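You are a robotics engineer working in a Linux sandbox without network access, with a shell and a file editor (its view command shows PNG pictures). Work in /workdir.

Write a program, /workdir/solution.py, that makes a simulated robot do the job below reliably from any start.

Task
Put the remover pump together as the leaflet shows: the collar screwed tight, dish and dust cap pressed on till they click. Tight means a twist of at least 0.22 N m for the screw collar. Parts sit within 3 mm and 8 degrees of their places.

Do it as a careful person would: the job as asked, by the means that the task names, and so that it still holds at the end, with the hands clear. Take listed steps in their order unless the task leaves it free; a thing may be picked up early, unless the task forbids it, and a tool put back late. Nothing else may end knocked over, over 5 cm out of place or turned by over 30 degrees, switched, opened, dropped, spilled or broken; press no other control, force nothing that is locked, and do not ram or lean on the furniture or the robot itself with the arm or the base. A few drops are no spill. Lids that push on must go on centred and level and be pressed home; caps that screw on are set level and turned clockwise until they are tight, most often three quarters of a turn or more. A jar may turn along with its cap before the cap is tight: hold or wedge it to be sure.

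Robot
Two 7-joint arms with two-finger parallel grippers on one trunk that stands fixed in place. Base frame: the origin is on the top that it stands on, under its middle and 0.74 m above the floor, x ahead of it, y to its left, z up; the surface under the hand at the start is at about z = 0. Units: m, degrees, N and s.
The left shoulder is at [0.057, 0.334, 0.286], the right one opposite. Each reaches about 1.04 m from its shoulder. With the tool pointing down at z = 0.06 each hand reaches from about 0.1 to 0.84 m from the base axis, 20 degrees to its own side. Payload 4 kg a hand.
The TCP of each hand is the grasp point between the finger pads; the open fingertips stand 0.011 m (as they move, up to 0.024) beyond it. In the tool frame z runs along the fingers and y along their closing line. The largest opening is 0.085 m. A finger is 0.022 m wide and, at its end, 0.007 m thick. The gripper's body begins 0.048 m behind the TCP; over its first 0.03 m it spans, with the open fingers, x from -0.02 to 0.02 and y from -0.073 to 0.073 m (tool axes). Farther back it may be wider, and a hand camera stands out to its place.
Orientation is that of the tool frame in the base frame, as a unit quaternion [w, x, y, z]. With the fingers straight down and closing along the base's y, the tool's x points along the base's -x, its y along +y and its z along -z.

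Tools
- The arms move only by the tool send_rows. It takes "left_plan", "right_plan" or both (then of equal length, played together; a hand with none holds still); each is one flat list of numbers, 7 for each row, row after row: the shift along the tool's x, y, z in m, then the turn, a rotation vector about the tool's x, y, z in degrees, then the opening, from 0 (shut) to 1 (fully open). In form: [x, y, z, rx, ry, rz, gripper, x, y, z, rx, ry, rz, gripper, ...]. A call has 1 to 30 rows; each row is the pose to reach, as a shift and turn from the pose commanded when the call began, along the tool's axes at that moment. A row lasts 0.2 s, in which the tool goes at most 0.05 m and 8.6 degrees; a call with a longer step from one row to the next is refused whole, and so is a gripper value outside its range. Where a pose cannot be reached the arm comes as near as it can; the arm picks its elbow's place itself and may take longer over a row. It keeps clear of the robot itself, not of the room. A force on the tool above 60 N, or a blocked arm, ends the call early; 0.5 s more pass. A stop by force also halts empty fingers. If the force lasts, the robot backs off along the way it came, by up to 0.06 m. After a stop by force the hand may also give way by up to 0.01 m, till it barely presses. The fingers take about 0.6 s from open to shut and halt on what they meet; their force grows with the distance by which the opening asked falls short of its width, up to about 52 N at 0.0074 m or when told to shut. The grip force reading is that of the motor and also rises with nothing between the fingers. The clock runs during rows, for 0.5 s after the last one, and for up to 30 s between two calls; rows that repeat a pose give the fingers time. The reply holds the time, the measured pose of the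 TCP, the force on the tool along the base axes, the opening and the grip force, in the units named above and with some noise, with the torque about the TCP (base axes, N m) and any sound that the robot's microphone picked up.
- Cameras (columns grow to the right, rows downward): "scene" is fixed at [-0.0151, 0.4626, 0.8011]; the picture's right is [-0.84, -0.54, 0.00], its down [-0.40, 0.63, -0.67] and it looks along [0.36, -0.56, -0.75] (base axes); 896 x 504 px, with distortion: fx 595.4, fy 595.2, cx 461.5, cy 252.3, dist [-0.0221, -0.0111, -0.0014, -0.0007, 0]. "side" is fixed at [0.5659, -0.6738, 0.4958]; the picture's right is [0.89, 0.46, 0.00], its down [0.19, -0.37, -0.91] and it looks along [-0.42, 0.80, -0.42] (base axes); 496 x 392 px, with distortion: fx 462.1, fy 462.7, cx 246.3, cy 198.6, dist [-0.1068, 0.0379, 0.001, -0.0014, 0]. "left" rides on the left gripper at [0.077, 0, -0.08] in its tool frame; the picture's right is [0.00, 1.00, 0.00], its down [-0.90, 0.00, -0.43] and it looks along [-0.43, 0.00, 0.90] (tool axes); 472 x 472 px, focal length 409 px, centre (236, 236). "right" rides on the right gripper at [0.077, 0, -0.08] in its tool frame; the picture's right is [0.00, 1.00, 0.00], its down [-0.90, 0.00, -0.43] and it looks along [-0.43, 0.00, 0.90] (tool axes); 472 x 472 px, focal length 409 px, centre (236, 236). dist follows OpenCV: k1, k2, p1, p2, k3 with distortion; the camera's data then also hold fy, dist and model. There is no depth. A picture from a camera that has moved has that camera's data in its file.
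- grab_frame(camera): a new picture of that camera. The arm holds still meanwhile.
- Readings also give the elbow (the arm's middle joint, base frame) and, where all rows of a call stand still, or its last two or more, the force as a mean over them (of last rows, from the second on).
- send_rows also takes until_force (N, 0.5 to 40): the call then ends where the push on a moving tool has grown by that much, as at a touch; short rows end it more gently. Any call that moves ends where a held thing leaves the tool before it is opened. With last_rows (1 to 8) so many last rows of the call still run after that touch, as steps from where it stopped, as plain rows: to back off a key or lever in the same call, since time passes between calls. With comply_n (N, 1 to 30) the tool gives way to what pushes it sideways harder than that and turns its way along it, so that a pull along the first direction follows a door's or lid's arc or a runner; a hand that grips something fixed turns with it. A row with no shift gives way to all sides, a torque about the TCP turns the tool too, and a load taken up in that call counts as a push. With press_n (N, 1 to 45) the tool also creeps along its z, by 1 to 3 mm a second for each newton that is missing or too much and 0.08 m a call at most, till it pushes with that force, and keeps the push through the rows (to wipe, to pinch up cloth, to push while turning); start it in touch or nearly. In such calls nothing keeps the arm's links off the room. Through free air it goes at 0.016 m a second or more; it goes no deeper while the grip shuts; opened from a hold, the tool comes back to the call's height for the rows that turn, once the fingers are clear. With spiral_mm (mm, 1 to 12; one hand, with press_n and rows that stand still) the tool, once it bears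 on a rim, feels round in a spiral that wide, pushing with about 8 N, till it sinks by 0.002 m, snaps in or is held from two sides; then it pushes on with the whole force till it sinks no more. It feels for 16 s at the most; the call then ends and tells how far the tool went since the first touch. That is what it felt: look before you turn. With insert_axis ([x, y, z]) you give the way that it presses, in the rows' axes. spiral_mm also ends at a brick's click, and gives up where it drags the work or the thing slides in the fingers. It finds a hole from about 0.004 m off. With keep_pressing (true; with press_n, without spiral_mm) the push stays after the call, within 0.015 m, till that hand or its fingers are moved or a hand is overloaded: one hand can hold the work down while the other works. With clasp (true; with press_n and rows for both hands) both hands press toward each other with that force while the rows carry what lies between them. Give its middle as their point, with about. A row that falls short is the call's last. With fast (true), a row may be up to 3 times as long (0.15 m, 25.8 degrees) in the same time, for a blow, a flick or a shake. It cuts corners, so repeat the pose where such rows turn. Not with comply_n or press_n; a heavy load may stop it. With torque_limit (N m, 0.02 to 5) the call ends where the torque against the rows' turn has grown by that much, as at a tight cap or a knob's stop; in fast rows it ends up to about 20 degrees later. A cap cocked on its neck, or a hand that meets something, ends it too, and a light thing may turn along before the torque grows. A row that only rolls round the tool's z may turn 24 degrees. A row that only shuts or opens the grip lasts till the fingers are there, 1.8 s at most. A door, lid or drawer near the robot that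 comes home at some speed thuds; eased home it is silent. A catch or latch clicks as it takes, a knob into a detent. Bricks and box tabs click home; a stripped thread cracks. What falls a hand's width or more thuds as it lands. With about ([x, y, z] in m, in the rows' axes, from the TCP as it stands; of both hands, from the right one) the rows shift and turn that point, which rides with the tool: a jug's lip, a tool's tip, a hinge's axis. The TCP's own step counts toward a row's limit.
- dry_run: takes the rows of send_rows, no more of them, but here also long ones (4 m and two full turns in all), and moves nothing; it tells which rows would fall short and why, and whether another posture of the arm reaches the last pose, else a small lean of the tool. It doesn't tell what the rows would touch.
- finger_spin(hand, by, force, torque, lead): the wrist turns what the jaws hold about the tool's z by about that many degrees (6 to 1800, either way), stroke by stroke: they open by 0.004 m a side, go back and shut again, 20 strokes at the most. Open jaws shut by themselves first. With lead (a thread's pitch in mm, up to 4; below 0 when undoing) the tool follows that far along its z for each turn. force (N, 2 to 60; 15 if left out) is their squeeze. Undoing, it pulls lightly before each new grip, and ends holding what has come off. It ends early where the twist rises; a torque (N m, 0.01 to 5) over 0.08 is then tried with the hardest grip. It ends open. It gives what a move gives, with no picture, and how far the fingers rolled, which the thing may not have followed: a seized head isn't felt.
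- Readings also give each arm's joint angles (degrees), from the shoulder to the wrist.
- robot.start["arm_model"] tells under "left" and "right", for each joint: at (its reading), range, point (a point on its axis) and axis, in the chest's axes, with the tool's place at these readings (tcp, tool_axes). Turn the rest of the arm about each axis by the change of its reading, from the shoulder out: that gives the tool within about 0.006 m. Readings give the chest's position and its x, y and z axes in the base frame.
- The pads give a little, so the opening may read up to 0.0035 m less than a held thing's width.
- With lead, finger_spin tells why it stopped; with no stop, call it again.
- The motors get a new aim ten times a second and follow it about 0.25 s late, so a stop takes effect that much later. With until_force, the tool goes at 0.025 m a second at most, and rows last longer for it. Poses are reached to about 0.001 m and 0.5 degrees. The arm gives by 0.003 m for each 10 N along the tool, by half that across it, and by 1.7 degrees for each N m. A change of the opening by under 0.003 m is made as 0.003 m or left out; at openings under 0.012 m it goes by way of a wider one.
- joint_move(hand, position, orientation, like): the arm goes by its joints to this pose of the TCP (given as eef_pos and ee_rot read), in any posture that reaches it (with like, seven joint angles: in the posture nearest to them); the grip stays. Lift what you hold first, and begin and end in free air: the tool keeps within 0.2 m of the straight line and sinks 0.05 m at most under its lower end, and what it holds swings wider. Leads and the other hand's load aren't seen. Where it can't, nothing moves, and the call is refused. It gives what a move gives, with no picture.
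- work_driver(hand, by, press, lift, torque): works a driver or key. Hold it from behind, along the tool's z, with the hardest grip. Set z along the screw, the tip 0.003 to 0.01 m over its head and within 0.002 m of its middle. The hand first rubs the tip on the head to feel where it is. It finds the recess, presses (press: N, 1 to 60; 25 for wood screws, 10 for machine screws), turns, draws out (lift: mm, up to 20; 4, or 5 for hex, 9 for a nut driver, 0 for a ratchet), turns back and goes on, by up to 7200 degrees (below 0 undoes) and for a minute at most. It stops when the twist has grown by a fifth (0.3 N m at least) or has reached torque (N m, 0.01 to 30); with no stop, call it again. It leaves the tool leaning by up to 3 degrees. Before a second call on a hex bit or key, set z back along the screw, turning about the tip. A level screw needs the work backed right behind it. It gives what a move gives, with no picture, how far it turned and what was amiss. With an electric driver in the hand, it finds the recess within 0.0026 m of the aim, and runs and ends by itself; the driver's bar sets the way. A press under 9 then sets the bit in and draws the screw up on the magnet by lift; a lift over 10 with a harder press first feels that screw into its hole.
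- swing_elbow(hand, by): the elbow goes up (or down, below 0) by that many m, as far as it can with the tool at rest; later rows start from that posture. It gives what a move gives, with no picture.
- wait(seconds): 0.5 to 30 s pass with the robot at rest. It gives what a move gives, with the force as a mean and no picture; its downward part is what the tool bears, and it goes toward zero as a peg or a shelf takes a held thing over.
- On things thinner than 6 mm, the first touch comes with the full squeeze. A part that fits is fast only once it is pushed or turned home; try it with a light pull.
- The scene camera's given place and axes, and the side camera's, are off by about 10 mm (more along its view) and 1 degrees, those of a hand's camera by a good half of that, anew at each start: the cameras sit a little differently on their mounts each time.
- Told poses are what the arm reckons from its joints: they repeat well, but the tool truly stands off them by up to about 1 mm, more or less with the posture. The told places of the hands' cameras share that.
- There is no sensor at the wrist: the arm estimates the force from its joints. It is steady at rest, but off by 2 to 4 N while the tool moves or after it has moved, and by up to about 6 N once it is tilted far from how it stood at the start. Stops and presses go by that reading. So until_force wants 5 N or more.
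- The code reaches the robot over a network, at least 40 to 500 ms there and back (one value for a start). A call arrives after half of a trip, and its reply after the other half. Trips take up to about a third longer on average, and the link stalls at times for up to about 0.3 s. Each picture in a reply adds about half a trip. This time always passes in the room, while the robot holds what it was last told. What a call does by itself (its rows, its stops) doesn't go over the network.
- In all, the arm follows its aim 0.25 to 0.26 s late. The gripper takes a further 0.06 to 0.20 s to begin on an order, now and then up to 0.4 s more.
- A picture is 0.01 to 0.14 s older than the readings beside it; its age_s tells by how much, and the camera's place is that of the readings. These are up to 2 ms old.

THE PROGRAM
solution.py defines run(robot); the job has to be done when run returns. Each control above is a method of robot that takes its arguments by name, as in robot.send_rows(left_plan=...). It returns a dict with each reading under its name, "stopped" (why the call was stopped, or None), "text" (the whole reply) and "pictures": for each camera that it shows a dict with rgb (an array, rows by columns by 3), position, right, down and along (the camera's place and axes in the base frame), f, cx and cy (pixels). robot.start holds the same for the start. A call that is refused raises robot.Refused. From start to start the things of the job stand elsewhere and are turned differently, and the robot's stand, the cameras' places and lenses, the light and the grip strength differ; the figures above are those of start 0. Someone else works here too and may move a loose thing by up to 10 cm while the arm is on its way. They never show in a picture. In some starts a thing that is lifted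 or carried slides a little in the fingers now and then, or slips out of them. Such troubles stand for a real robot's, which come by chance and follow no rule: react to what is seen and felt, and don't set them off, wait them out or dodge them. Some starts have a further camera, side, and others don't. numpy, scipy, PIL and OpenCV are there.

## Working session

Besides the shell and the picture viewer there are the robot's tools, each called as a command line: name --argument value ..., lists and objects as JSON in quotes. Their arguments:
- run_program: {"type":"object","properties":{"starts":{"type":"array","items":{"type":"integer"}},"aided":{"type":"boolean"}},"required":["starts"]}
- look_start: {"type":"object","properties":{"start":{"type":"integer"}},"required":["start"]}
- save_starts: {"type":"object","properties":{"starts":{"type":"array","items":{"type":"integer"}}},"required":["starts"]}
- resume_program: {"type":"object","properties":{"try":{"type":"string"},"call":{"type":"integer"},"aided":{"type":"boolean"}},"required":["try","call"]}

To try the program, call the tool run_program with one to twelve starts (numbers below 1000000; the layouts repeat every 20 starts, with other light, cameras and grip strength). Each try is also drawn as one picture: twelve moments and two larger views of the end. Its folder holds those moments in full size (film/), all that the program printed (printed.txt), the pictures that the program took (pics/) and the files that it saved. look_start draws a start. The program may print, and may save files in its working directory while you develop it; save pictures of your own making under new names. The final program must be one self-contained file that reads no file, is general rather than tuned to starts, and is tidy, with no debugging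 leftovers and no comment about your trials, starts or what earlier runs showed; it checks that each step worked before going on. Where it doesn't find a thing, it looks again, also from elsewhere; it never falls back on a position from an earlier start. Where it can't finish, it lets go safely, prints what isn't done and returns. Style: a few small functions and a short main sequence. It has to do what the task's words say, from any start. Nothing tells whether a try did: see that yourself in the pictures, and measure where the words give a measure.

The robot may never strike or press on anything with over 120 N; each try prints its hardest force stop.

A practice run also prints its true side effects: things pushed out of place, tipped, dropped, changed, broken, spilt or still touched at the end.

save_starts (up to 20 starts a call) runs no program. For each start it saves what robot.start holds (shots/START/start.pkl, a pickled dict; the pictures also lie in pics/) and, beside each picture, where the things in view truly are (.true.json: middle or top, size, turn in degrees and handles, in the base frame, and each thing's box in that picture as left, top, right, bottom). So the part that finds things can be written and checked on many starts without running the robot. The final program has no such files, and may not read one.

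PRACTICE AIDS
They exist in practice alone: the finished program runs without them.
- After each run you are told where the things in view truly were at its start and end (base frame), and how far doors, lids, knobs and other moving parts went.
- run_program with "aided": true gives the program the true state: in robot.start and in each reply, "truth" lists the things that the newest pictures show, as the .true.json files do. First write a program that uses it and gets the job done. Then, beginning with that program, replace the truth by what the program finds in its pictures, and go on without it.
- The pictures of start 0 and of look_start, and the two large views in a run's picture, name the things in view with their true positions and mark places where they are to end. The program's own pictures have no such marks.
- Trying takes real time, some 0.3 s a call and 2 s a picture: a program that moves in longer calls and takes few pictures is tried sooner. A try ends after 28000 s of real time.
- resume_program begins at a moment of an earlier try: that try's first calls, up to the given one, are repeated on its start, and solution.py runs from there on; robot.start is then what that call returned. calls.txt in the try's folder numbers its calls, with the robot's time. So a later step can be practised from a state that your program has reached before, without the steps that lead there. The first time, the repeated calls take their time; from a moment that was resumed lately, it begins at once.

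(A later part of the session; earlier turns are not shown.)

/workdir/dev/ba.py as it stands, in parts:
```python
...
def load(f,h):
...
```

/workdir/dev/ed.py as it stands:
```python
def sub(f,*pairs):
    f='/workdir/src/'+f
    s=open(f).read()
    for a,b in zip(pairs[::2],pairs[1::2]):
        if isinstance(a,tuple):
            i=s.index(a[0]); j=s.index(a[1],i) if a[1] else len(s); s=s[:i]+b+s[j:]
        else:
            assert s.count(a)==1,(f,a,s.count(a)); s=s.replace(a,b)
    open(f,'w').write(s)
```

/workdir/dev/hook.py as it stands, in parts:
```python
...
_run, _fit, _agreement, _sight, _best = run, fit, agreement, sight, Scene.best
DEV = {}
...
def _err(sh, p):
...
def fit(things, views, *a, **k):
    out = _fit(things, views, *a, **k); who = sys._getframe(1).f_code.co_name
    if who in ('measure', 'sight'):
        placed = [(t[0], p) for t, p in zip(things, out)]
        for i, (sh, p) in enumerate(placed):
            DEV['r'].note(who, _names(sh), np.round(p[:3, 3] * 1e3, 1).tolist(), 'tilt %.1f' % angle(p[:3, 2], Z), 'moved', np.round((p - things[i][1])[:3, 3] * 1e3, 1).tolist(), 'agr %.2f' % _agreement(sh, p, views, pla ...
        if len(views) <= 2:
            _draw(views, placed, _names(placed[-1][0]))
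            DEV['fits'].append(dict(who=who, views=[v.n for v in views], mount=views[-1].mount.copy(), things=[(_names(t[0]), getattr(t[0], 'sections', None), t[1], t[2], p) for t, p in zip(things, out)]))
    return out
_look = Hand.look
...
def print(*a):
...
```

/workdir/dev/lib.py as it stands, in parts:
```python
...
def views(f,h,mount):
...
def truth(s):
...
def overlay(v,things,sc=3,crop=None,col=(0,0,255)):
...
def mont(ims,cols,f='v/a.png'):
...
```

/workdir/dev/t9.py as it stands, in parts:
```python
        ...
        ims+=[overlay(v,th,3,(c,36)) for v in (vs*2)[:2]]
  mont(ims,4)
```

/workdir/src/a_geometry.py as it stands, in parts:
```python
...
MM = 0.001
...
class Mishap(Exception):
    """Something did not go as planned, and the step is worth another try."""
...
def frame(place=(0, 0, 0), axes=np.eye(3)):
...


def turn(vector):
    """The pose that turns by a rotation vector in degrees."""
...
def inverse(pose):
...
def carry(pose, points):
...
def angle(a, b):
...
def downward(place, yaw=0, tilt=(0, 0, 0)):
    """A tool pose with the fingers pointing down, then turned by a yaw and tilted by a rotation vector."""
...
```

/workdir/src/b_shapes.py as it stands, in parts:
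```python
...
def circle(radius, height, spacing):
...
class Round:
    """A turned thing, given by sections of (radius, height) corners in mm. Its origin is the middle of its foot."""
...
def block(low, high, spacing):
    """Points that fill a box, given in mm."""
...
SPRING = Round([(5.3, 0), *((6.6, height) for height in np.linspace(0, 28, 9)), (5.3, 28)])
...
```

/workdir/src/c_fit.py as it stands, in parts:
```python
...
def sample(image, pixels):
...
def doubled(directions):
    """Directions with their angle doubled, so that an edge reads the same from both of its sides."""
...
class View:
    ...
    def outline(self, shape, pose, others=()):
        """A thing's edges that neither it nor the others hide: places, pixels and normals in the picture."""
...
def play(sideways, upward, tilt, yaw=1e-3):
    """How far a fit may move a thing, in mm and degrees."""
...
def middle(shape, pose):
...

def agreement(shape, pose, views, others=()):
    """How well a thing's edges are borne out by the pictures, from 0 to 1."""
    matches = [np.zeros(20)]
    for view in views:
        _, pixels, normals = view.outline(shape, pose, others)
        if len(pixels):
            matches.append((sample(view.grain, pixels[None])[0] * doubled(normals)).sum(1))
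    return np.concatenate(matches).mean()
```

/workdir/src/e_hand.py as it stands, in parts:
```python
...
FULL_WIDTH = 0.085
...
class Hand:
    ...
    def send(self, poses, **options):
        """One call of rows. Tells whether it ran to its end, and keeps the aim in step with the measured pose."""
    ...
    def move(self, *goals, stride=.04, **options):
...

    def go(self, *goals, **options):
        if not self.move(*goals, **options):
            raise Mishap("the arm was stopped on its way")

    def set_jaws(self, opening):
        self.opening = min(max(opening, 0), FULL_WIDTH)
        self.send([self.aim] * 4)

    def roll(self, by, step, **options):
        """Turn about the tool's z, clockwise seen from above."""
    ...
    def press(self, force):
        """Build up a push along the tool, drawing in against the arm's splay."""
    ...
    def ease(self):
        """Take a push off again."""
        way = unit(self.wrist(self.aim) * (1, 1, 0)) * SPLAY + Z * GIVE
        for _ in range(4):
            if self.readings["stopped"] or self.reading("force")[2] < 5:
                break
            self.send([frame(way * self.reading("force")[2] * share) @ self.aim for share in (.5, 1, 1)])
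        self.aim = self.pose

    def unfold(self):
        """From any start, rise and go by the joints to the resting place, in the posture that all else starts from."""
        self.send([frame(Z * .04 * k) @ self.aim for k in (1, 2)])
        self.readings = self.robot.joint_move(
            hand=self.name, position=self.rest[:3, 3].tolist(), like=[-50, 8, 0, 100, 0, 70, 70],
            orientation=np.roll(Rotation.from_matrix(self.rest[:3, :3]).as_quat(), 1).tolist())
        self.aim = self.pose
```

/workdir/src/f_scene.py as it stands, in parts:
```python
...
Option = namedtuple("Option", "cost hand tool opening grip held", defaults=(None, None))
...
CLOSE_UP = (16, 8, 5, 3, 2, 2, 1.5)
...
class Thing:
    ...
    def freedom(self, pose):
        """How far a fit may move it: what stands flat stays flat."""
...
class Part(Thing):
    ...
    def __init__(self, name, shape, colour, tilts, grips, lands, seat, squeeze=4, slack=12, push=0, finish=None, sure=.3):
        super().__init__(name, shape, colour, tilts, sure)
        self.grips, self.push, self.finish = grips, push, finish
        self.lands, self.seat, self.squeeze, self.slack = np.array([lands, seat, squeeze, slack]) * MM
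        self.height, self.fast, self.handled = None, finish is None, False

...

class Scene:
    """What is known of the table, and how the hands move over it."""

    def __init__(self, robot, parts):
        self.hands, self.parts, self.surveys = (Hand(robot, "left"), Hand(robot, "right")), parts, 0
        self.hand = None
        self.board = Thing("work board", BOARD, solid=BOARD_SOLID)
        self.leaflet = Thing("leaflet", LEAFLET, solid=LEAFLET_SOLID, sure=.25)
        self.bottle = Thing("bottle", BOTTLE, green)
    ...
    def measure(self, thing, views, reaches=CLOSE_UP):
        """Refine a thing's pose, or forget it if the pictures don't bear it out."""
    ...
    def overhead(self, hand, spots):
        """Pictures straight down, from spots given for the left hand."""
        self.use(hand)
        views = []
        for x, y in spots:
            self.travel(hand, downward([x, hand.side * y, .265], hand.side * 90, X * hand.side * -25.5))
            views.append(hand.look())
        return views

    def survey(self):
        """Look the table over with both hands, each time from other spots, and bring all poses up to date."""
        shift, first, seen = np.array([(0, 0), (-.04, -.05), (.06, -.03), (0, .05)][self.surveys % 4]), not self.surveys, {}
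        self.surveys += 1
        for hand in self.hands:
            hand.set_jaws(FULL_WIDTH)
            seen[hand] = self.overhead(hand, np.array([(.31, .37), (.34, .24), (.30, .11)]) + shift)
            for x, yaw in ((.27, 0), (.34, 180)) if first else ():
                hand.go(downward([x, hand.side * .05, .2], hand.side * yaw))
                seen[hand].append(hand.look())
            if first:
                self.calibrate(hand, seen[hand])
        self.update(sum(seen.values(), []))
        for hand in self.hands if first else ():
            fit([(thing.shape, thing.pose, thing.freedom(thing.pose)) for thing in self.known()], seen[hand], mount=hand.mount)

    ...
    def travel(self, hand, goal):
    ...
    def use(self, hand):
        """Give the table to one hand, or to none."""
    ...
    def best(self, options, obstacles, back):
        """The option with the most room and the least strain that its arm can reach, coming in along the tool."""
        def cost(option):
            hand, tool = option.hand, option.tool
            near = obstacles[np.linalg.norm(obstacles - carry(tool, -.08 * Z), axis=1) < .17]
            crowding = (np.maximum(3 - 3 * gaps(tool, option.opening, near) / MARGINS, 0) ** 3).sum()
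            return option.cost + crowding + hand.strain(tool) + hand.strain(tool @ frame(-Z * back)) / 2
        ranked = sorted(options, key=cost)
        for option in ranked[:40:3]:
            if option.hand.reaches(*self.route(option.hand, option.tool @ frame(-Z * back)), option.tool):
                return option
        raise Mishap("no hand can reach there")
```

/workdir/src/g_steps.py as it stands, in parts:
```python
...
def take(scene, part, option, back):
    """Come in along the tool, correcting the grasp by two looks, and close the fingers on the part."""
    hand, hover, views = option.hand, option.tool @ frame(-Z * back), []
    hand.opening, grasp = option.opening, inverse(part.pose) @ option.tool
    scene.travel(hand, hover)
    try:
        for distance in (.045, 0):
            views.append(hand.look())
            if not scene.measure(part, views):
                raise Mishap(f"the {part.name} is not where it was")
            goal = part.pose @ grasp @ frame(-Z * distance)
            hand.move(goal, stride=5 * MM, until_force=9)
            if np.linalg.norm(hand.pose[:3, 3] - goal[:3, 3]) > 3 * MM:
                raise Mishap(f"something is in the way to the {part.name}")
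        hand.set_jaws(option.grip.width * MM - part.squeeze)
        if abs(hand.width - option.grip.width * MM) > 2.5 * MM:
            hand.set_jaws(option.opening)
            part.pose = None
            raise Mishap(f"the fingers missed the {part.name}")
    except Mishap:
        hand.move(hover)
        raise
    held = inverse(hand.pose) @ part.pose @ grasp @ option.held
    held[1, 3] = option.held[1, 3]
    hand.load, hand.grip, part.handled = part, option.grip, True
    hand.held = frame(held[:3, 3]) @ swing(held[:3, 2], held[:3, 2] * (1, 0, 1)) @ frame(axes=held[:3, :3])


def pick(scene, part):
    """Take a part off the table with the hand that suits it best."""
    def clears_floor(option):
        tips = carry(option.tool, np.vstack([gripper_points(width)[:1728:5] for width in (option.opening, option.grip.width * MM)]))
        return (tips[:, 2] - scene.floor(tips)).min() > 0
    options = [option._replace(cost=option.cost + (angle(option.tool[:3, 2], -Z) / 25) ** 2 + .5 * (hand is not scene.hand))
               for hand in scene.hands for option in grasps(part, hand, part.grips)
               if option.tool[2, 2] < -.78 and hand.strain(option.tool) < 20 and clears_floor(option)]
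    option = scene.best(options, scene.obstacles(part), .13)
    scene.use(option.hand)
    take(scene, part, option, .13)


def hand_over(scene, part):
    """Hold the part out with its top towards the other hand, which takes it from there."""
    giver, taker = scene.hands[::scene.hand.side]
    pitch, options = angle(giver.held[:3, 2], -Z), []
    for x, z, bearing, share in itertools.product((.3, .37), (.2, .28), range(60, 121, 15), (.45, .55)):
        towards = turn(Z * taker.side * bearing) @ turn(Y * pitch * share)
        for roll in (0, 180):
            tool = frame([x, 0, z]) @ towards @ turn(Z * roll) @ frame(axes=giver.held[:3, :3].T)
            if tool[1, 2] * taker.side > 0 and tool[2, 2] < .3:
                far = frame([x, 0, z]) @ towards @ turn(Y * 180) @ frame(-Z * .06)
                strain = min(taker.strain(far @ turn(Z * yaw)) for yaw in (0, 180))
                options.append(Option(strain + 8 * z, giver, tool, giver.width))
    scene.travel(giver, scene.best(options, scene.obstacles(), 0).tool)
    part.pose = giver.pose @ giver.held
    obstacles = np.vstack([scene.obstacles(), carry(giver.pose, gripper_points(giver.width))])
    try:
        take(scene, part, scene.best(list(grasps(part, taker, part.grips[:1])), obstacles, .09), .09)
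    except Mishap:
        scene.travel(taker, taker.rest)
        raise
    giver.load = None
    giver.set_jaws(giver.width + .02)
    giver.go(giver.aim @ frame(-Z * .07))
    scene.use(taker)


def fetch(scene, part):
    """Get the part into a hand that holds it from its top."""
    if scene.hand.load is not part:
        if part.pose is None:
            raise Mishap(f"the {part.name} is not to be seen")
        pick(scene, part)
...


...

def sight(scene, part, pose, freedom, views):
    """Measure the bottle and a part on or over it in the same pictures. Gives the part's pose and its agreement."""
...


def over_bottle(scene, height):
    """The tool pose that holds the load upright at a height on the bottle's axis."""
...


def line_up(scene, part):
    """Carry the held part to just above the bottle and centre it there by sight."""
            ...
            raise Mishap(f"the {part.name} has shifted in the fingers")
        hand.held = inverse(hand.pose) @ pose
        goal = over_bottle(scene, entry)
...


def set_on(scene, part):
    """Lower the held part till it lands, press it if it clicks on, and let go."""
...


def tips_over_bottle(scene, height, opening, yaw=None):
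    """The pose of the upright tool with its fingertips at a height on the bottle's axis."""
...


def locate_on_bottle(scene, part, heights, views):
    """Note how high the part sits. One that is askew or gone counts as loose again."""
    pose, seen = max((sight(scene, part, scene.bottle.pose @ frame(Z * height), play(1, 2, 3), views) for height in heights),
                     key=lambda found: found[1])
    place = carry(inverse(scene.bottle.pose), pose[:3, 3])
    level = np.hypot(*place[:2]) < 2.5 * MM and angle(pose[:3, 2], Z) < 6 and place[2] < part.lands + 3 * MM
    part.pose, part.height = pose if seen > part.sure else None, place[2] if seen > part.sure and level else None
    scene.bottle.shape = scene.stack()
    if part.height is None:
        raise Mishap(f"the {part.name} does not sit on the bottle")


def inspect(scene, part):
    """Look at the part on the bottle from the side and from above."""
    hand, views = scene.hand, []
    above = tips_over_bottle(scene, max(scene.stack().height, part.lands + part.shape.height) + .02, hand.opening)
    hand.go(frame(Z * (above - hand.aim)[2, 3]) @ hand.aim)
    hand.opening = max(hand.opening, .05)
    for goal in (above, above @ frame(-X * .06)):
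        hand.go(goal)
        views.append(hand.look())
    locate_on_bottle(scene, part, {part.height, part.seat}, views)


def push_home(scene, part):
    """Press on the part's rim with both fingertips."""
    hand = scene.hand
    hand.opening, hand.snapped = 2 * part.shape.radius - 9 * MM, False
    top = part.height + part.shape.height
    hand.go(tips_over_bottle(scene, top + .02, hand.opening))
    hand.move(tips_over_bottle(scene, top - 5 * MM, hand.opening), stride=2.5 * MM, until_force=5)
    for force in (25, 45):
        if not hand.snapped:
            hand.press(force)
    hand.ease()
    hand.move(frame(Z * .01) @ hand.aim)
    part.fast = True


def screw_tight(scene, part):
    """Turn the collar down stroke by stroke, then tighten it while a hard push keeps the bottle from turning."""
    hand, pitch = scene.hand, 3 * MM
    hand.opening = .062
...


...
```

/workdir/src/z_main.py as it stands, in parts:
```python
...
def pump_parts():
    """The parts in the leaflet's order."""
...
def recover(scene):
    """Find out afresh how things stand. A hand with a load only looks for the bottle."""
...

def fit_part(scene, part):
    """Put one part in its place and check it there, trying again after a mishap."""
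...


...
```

View /workdir/v/a.png

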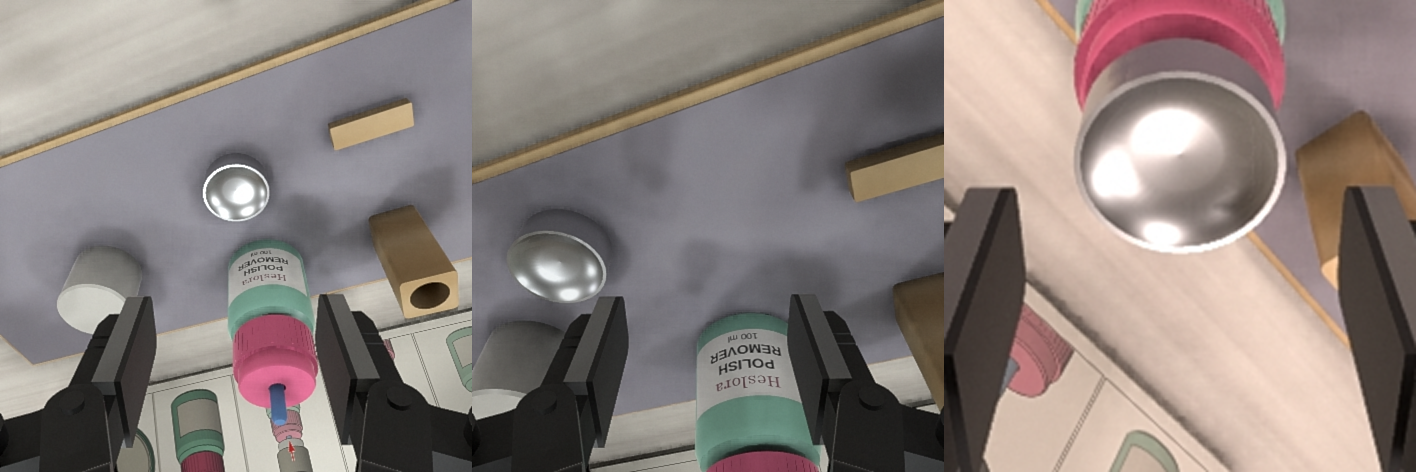

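```bash
cd /workdir && cat > dev/t12.py <<'E'
exec(open('dev/lib.py').read()); exec(open('src/z_main.py').read())
P={p.name:p for p in pump_parts()}; order=list(P)
T=truth(0); print({k:T[k]['size'] for k in order+['bottle']})
for d in sys.argv[1:]:
    F=pickle.load(open(d+'/fits.pkl','rb')); V={}
    for h in('left','right'):
        for v in views(d+'/log.pkl',h,F['mounts'][h]): V[int(v.name)]=v
    last={}
    for f in F['fits']:
        if f['who']=='sight' and len(f['views'])==2: last[f['things'][1][0]]=f
    out=[]
    for a,b in zip([None]+order,order):
        if b not in last: continue
        res=[]
        for n in (b,a):
            if n is None: continue
            f=last[n]; vs=[V[i] for i in f['views']]; bp=f['things'][0][4]; stack=Round(*last[b]['things'][0][1]); p=P[b]
            best=(-1,0)
            for hgt in {p.lands,p.seat}:
                b2,q=fit([(stack,bp,play(3,.3,0)),(p.shape,bp@frame(Z*hgt),play(1,2,3))],vs,CLOSE_UP)
                best=max(best,(agreement(p.shape,q,vs,[(stack,b2)]),((q-b2)[2,3]-p.seat)*1e3))
            res.append('%.2f(%+.1f)'%best)
        out.append(b+' '+'/'.join(res))
    print(d[-8:],' '.join(out))
E
python3 dev/t12.py runs/024_start0 runs/024_start7 runs/024_start22
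```

```text
{'seal': [0.037, 0.037, 0.004], 'barrel': [0.036, 0.036, 0.087], 'spring': [0.014, 0.013, 0.028], 'plunger': [0.014, 0.014, 0.032], 'collar': [0.047, 0.047, 0.031], 'dish': [0.039, 0.039, 0.015], 'cap': [0.048, 0.048, 0.04], 'bottle': [0.054, 0.054, 0.081]}
4_start0 seal 0.80(-0.5) barrel 0.70(-1.2)/0.67(-2.2) spring 0.52(+0.1)/0.38(+0.1) plunger 0.58(-0.7)/0.34(-1.0) collar 0.70(-0.6)/0.34(-2.2) dish 0.65(-0.3)/0.26(-1.2) cap 0.61(-0.3)/0.25(-5.8)
4_start7 seal 0.77(-0.5) barrel 0.76(-0.4)/0.60(-2.5) spring 0.63(+0.0)/0.47(+0.2) plunger 0.59(+0.4)/0.33(-0.2) collar 0.71(-0.7)/0.35(-2.1) dish 0.75(+0.7)/0.29(-0.6) cap 0.60(-0.3)/0.26(-5.2)
_start22 seal 0.79(-0.8) barrel 0.76(+0.4)/0.65(-1.9) spring 0.58(-0.2)/0.44(+0.2) plunger 0.59(+0.7)/0.33(-0.1) collar 0.73(+0.3)/0.37(-1.4) dish 0.75(+0.7)/0.30(-2.3) cap 0.69(+0.1)/0.39(-3.3)
```

```bash
cd /workdir && python3 - <<'E'
s=open('dev/t12.py').read()
s=s.replace("P={p.name","""def matches(shape,pose,views,others=()):
    out=[[]]
    for view in views:
        _,pixels,normals=view.outline(shape,pose,others)
        if len(pixels): out.append((sample(view.grain,pixels[None])[0]*doubled(normals)).sum(1))
    return np.concatenate(out)
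def gain(shape,q,stack,b2,vs,c):
    m=matches(shape,q,vs,[(stack,b2)])
    return ((m-c).sum()+(matches(stack,b2,vs,[(shape,q)])-c).sum()-(matches(stack,b2,vs)-c).sum())/(len(m)+20)
P={p.name""",1)
s=s.replace("((q-b2)[2,3]-p.seat)*1e3))","gain(p.shape,q,stack,b2,vs,.3),gain(p.shape,q,stack,b2,vs,.45)))").replace("'%.2f(%+.1f)'%best","'(%+.2f %+.2f)'%best[1:]").replace("print({k:","({k:")
open('dev/t12.py','w').write(s)
E
python3 dev/t12.py runs/024_start0 runs/024_start7 runs/024_start22
```

```text
4_start0 seal (+0.50 +0.37) barrel (+0.48 +0.52)/(-0.24 -0.19) spring (+0.25 +0.13)/(+0.13 +0.01) plunger (+0.26 +0.27)/(-0.16 -0.15) collar (+0.83 +0.95)/(-0.80 -0.68) dish (+0.44 +0.40)/(-0.47 -0.45) cap (+0.65 +0.73)/(-0.34 -0.34)
4_start7 seal (+0.47 +0.35) barrel (+0.51 +0.56)/(-0.13 -0.13) spring (+0.36 +0.24)/(+0.21 +0.09) plunger (+0.43 +0.40)/(-0.27 -0.26) collar (+0.81 +0.93)/(-0.84 -0.72) dish (+0.56 +0.52)/(-0.49 -0.48) cap (+0.63 +0.71)/(-0.31 -0.33)
_start22 seal (+0.51 +0.38) barrel (+0.49 +0.54)/(-0.29 -0.23) spring (+0.31 +0.19)/(+0.19 +0.07) plunger (+0.37 +0.35)/(-0.19 -0.20) collar (+0.79 +0.90)/(-0.70 -0.59) dish (+0.54 +0.50)/(-0.41 -0.42) cap (+0.72 +0.80)/(-0.39 -0.38)
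```

```bash
cd /workdir && python3 - <<'E'
s=open('dev/t12.py').read()
s=s.replace("gain(p.shape,q,stack,b2,vs,.45)","np.concatenate([sample(np.float32(p.colour(v)),np.vstack([[0,0],v.outline(p.shape,q,[(stack,b2)])[1]])[None])[0] for v in vs]).mean()")
s=s.replace("            res.append(","            if b=='spring': ims+=[overlay(v,[],3,(carry(bp,Z*.085),36)) for v in vs]\n            res.append(").replace("for d in sys","ims=[]\nfor d in sys")+"mont(ims,4)\n"
open('dev/t12.py','w').write(s)
E
python3 dev/t12.py runs/024_start0 runs/024_start7 runs/024_start22
```

```text
4_start0 seal (+0.50 +0.56) barrel (+0.48 +1.00)/(-0.24 +1.00) spring (+0.25 +0.27)/(+0.13 +0.01) plunger (+0.26 +0.09)/(-0.16 +0.00) collar (+0.83 +0.73)/(-0.80 +0.00) dish (+0.44 +1.00)/(-0.47 +1.00) cap (+0.65 +1.00)/(-0.34 +1.00)
4_start7 seal (+0.47 +0.65) barrel (+0.51 +1.00)/(-0.13 +1.00) spring (+0.36 +0.45)/(+0.21 +0.02) plunger (+0.43 +0.10)/(-0.27 +0.00) collar (+0.81 +0.84)/(-0.84 +0.00) dish (+0.56 +1.00)/(-0.49 +1.00) cap (+0.63 +1.00)/(-0.31 +1.00)
_start22 seal (+0.51 +0.59) barrel (+0.49 +1.00)/(-0.29 +1.00) spring (+0.31 +0.28)/(+0.19 +0.05) plunger (+0.37 +0.10)/(-0.19 +0.00) collar (+0.79 +0.80)/(-0.70 +0.00) dish (+0.54 +1.00)/(-0.41 +1.00) cap (+0.72 +1.00)/(-0.39 +1.00)
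```

View /workdir/v/a.png

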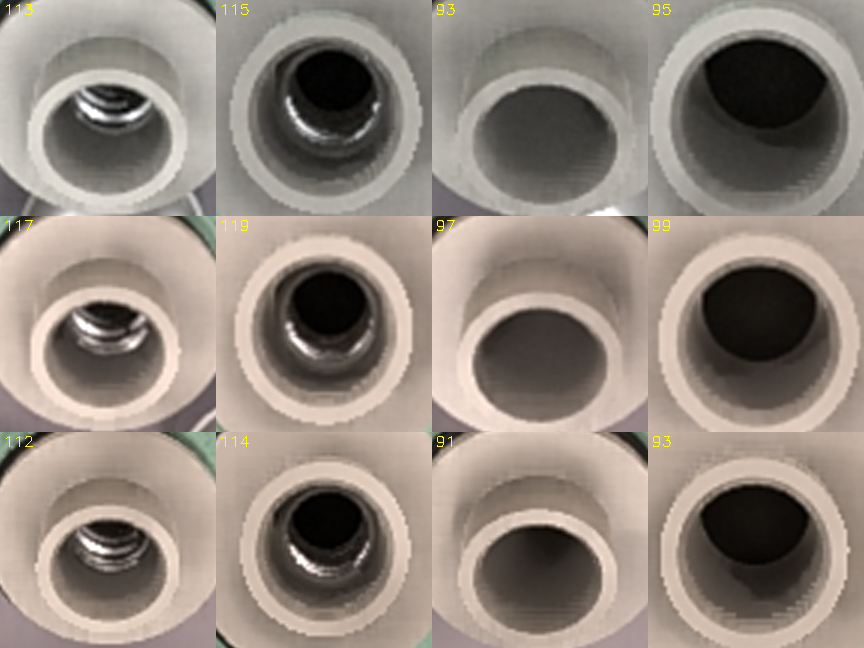

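```bash
cd /workdir && python3 - <<'E'
exec(open('/workdir/dev/ed.py').read())
sub('c_fit.py',('def agreement(',None),'''def matches(shape, pose, views, others=(), read=None):
    """For each point of a thing's outline, how well the picture has an edge there, or else what read makes of it."""
    found = [np.zeros(20)]
    for view in views:
        _, pixels, normals = view.outline(shape, pose, others)
        if len(pixels) and read:
            found.append(sample(np.float32(read(view)), pixels[None])[0])
        elif len(pixels):
            found.append((sample(view.grain, pixels[None])[0] * doubled(normals)).sum(1))
    return np.concatenate(found)


def agreement(shape, pose, views, others=()):
    """How well a thing's edges are borne out by the pictures, from 0 to 1."""
    return matches(shape, pose, views, others).mean()


def evidence(thing, other, views):
    """Above zero where the pictures are explained better by a thing together with another than by the other alone."""
    own, rest, alone = matches(*thing, views, [other]), matches(*other, views, [thing]), matches(*other, views)
    return ((own - .3).sum() + (rest - .3).sum() - (alone - .3).sum()) / len(own)
''')
sub('e_hand.py',('    def unfold(self)',None),'''    def unfold(self):
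        """From any start, rise and go by the joints to the resting place, in the posture that all else starts from."""
        for _ in range(3):
            self.send([frame(Z * .04 * k) @ self.aim for k in (1, 2)])
            with contextlib.suppress(self.robot.Refused):
                self.readings = self.robot.joint_move(
                    hand=self.name, position=self.rest[:3, 3].tolist(), like=[-50, 8, 0, 100, 0, 70, 70],
                    orientation=np.roll(Rotation.from_matrix(self.rest[:3, :3]).as_quat(), 1).tolist())
                self.aim = self.pose
                break
        self.move(self.rest)
''',
('    def go(self','    def set_jaws'),'''    def go(self, *goals):
        if not self.move(*goals):
            raise Mishap("the arm was stopped on its way")

    def feel(self, goal):
        """Go slowly till something is touched, and tell whether it was."""
        return not self.move(goal, stride=2.5 * MM, until_force=5)

''')
sub('f_scene.py',
('        self.height, self.fast, self.handled','class Scene'),'''        self.height, self.fast, self.checked, self.handled = None, False, False, False
        self.tries = self.pushes = 0

    def is_home(self):
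        return self.checked and (self.finish is None or self.fast and self.height < self.seat + 2 * MM)


''',
'''            views.append(hand.look())
        return views
''','''            if hand.load is None and hand.opening < FULL_WIDTH:
                hand.set_jaws(FULL_WIDTH)
            views.append(hand.look())
        return views
''',
'''            hand.set_jaws(FULL_WIDTH)
            seen[hand]''','''            seen[hand]''',
'''        for option in ranked[:40:3]:
''','''        for option in ranked[:40:3]:
            if not any(hand.load for hand in self.hands):
                self.use(option.hand)
''')
sub('g_steps.py',
'''            views.append(hand.look())
            if not scene.measure(part, views):
                raise Mishap(f"the {part.name} is not where it was")
''','''            views, before = views + [hand.look()], part.pose
            if not scene.measure(part, views[-1:]):
                raise Mishap("it is not where it was")
            if len(views) > 1 and np.linalg.norm(middle(part.shape, part.pose) - middle(part.shape, before)) < 5 * MM:
                part.pose = fit([(part.shape, part.pose, part.freedom(part.pose))], views)[0]
''',
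'f"something is in the way to the {part.name}"','"something is in the way"',
'f"the fingers missed the {part.name}"','"the fingers missed it"',
'''    option = scene.best(options, scene.obstacles(part), .13)
    scene.use(option.hand)
    take(scene, part, option, .13)
''','''    take(scene, part, scene.best(options, scene.obstacles(part), .13), .13)


def put_down(scene):
    """Lay the held part on a free spot of the board."""
    hand, obstacles = scene.hand, scene.obstacles()
    spots = carry(scene.board.pose, block((-50, -200, 30), (50, 200, 30), 25))
    options = [Option(.3 / room, hand, downward(spot, yaw), hand.width + .02)
               for spot, room in zip(spots, cKDTree(obstacles).query(spots)[0] + MM) for yaw in range(0, 360, 45)]
    tool = scene.best(options, obstacles, .13).tool
    scene.travel(hand, frame(Z * .11) @ tool)
    hand.feel(tool)
    hand.load.pose = None
    hand.load = None
    hand.set_jaws(hand.width + .015)
    hand.go(frame(Z * .11) @ tool)
''',
'''        scene.travel(taker, taker.rest)
        raise
''','''        scene.travel(taker, taker.rest)
        put_down(scene)
        raise
''',
'f"the {part.name} is not to be seen"','"it is not to be seen"',
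('def sight(','def over_bottle'),'''def sight(scene, part, guesses, freedom, views):
    """Measure the bottle and a part on or over it in the same pictures. Gives the part's pose, or None if it is not there."""
    bottle, stack = scene.bottle, scene.stack(but=part)
    found = [fit([(stack, bottle.pose, play(3, .3, 0)), (part.shape, guess, freedom)], views, CLOSE_UP) for guess in guesses]
    proofs = [evidence((part.shape, pose), (stack, base), views) - .03 * (k > 0) for k, (base, pose) in enumerate(found)]
    bottle.pose, pose = found[np.argmax(proofs)]
    if agreement(stack, bottle.pose, views, [(part.shape, pose)]) < bottle.sure:
        bottle.pose = None
        raise Mishap("the bottle is not where it was")
    if part.colour is glinting:
        return pose if matches(part.shape, pose, views, [(stack, bottle.pose)], glinting).mean() > .1 else None
    return pose if max(proofs) > 0 else None


''',
('    for _ in range(4):\n        pose, seen','        hand.held = inverse(hand.pose) @ pose'),'''    slides = [frame(Z * (.018 + down)) @ turn(Y * tilt) @ frame(-Z * .018) for down in (0, .005) for tilt in (0, -10, 10)]
    for look in range(4):
        guesses = [hand.pose @ slide @ hand.held for slide in slides[:1 if look else None]]
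        pose = sight(scene, part, guesses, play(1.5, 1.5, 3), [hand.look()])
        if pose is None:
            put_down(scene)
            raise Mishap("it has shifted in the fingers")
''',
('def set_on(','def tips_over_bottle'),'''def lower(scene, part):
    """Lower the held part till it lands. Where it meets an edge instead, feel for the way in close by."""
    hand, above, goal = scene.hand, scene.hand.aim, over_bottle(scene, part.lands - 6 * MM)
    for k, aside in enumerate([np.zeros(3), *circle(.9 * MM, 0, 1)[[0, 3, 6, 1, 4, 7, 2, 5]]]):
        if k:
            hand.go(frame([*(goal[:2, 3] + aside[:2]), hand.pose[2, 3] + 4 * MM], goal[:3, :3]))
        touched = hand.feel(frame(aside) @ goal)
        if not touched and part.shape is not SPRING:
            scene.parts[scene.parts.index(part) - 1].checked = False
            break
        if (hand.pose @ hand.held - scene.bottle.pose)[2, 3] < part.lands + 2.5 * MM:
            return
    hand.go(above)
    raise Mishap("it did not land on its seat")


def set_on(scene, part):
    """Put the held part on, press it if it clicks on, and let go."""
    hand = scene.hand
    hand.snapped = False
    with contextlib.suppress(Slip):
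        lower(scene, part)
    if hand.load and part.push and not hand.snapped:
        hand.press(part.push)
        hand.ease()
    hand.load, part.height, part.fast = None, part.lands, hand.snapped and part.push > 0
    hand.set_jaws(hand.width + part.slack)


''',
('def locate_on_bottle(','def push_home'),'''def locate_on_bottle(scene, part, heights, views):
    """Note how high the part sits. One that is askew or gone counts as loose again."""
    part.pose = sight(scene, part, [scene.bottle.pose @ frame(Z * height) for height in heights], play(1, 2, 3), views)
    part.height = None
    if part.pose is not None:
        place = carry(inverse(scene.bottle.pose), part.pose[:3, 3])
        if np.hypot(*place[:2]) < 2.5 * MM and angle(part.pose[:3, 2], Z) < 6 and place[2] < part.lands + 2.5 * MM:
            part.height = place[2]
    scene.bottle.shape = scene.stack()
    if part.height is None:
        raise Mishap("it does not sit on the bottle")


def go_over_bottle(scene):
    options = [Option(0, hand, tips_over_bottle(scene, .15, FULL_WIDTH, yaw), FULL_WIDTH)
               for hand in scene.hands for yaw in range(0, 360, 30)]
    option = scene.best(options, scene.obstacles(), 0)
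    scene.travel(option.hand, option.tool)


def inspect(scene, part):
    """Look at the part on the bottle from the side and from above."""
    hand, views = scene.hand, []
    above = tips_over_bottle(scene, max(scene.stack().height, part.lands + part.shape.height) + .02, hand.opening)
    hand.go(frame(Z * (above - hand.aim)[2, 3]) @ hand.aim)
    hand.opening = max(hand.opening, .05)
    for goal in (above, above @ frame(-X * .06)):
        hand.go(goal)
        views.append(hand.look())
    locate_on_bottle(scene, part, sorted({part.height, part.seat}), views)
    part.checked = True


''',
('def push_home(','def screw_tight'),'''def push_home(scene, part):
    """Press on the part's rim with both fingertips, harder till it clicks."""
    hand, top = scene.hand, part.height + part.shape.height
    hand.opening, hand.snapped = 2 * part.shape.radius - 9 * MM, False
    hand.go(tips_over_bottle(scene, top + .02, hand.opening))
    hand.feel(tips_over_bottle(scene, top - 5 * MM, hand.opening))
    for force in (25, 45):
        if not hand.snapped:
            hand.press(force)
    if part.pushes and not hand.snapped:
        hand.send([frame(-Z * 3 * MM) @ hand.aim] * 3)
    hand.ease()
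    hand.move(frame(Z * .01) @ hand.aim)
    part.pushes += 1
    part.fast |= hand.snapped or not part.push or part.pushes > 2


''')
sub('z_main.py',('def fit_part(',None),'''def advance(scene, part):
    """Take the next step with a part, and look at what came of it."""
    if scene.hand.load not in (None, part):
        put_down(scene)
    if part.height is None:
        fetch(scene, part)
        line_up(scene, part)
        set_on(scene, part)
    elif part.checked:
        part.checked = False
        part.finish(scene, part)
    else:
        go_over_bottle(scene)
    inspect(scene, part)


def assemble(scene):
    """Work on the first part that is not home, till all are or one has taken too many tries."""
    unsure = True
    while (part := next((part for part in scene.parts if not part.is_home()), None)) and part.tries < 15:
        part.tries += 1
        try:
            if unsure:
                recover(scene)
            unsure = False
            advance(scene, part)
        except Mishap as mishap:
            print(f"Trouble with the {part.name}: {mishap}")
            unsure = True


def run(robot):
    scene = Scene(robot, pump_parts())
    for hand in scene.hands:
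        hand.unfold()
    assemble(scene)
    with contextlib.suppress(Mishap):
        if scene.hand.load:
            put_down(scene)
    with contextlib.suppress(Mishap):
        scene.use(None)
    left = [part.name for part in scene.parts if not part.is_home()]
    print("Not done: " + ", ".join(left) if left else "The pump is assembled.")
''')
s=open('/workdir/dev/hook.py').read()
s=s.replace("if who in ('measure', 'sight'):","if who in ('measure', 'take'):").replace("""        placed = [(t[0], p) for t, p in zip(things, out)]
        for i, (sh, p) in enumerate(placed):""","""        _report(who, things, out, views)
    elif sys._getframe(2).f_code.co_name == 'sight' or who == 'sight': DEV['pending'].append((things, out))
    return out
def sight(scene, part, guesses, freedom, views):
    DEV['pending'] = []; pose = None
    try:
        pose = _sight(scene, part, guesses, freedom, views); return pose
    finally:
        ev = [evidence((part.shape, o[1]), (t[0][0], o[0]), views) for t, o in DEV['pending']]
        k = int(np.argmax([e - .03 * (i > 0) for i, e in enumerate(ev)])); t, o = DEV['pending'][k]
        _report('sight', t, o, views, 'k=%d ev=%s' % (k, np.round(ev, 2)))
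def _report(who, things, out, views, extra=''):
    if True:
        placed = [(t[0], p) for t, p in zip(things, out)]
        for i, (sh, p) in enumerate(placed):""").replace("_err(sh, p))\n        if len(views)","_err(sh, p), extra if i else '')\n        if len(views)").replace("""for t, p in zip(things, out)]))
    return out""","""for t, p in zip(things, out)]))""")
open('/workdir/dev/hook.py','w').write(s)
E
sed -n 22,50p dev/hook.py | cut -c1-170; dev/build.sh
```

```text
            for p in v.outline(sh, pose, things[:k] + things[k + 1:])[1]:
                cv2.circle(im, tuple(int(x) for x in ((p + .5) * 1.5 - .5) * 16), 12, (0, 0, 255) if k == 0 else (0, 255, 255), -1, cv2.LINE_AA, 4)
        cv2.putText(im, f'{v.n} {tag}', (3, 18), 0, .6, (255, 0, 255), 2); ims.append(im)
    cv2.imwrite(f'o{views[-1].n:03d}_{tag}.jpg', np.hstack(ims))
def fit(things, views, *a, **k):
    out = _fit(things, views, *a, **k); who = sys._getframe(1).f_code.co_name
    if who in ('measure', 'take'):
        _report(who, things, out, views)
    elif sys._getframe(2).f_code.co_name == 'sight' or who == 'sight': DEV['pending'].append((things, out))
    return out
def sight(scene, part, guesses, freedom, views):
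    DEV['pending'] = []; pose = None
    try:
        pose = _sight(scene, part, guesses, freedom, views); return pose
    finally:
        ev = [evidence((part.shape, o[1]), (t[0][0], o[0]), views) for t, o in DEV['pending']]
        k = int(np.argmax([e - .03 * (i > 0) for i, e in enumerate(ev)])); t, o = DEV['pending'][k]
        _report('sight', t, o, views, 'k=%d ev=%s' % (k, np.round(ev, 2)))
def _report(who, things, out, views, extra=''):
    if True:
        placed = [(t[0], p) for t, p in zip(things, out)]
        for i, (sh, p) in enumerate(placed):
            DEV['r'].note(who, _names(sh), np.round(p[:3, 3] * 1e3, 1).tolist(), 'tilt %.1f' % angle(p[:3, 2], Z), 'moved', np.round((p - things[i][1])[:3, 3] * 1e3, 1).t
        if len(views) <= 2:
            _draw(views, placed, _names(placed[-1][0]))
            DEV['fits'].append(dict(who=who, views=[v.n for v in views], mount=views[-1].mount.copy(), things=[(_names(t[0]), getattr(t[0], 'sections', None), t[1], t[2],
_look = Hand.look
def look(self):
    v = _look(self); v.rgb = DEV['r'].log[-1]['pictures'][self.name]['rgb']; v.n = DEV['r'].n; return v
1234 solution.py
```

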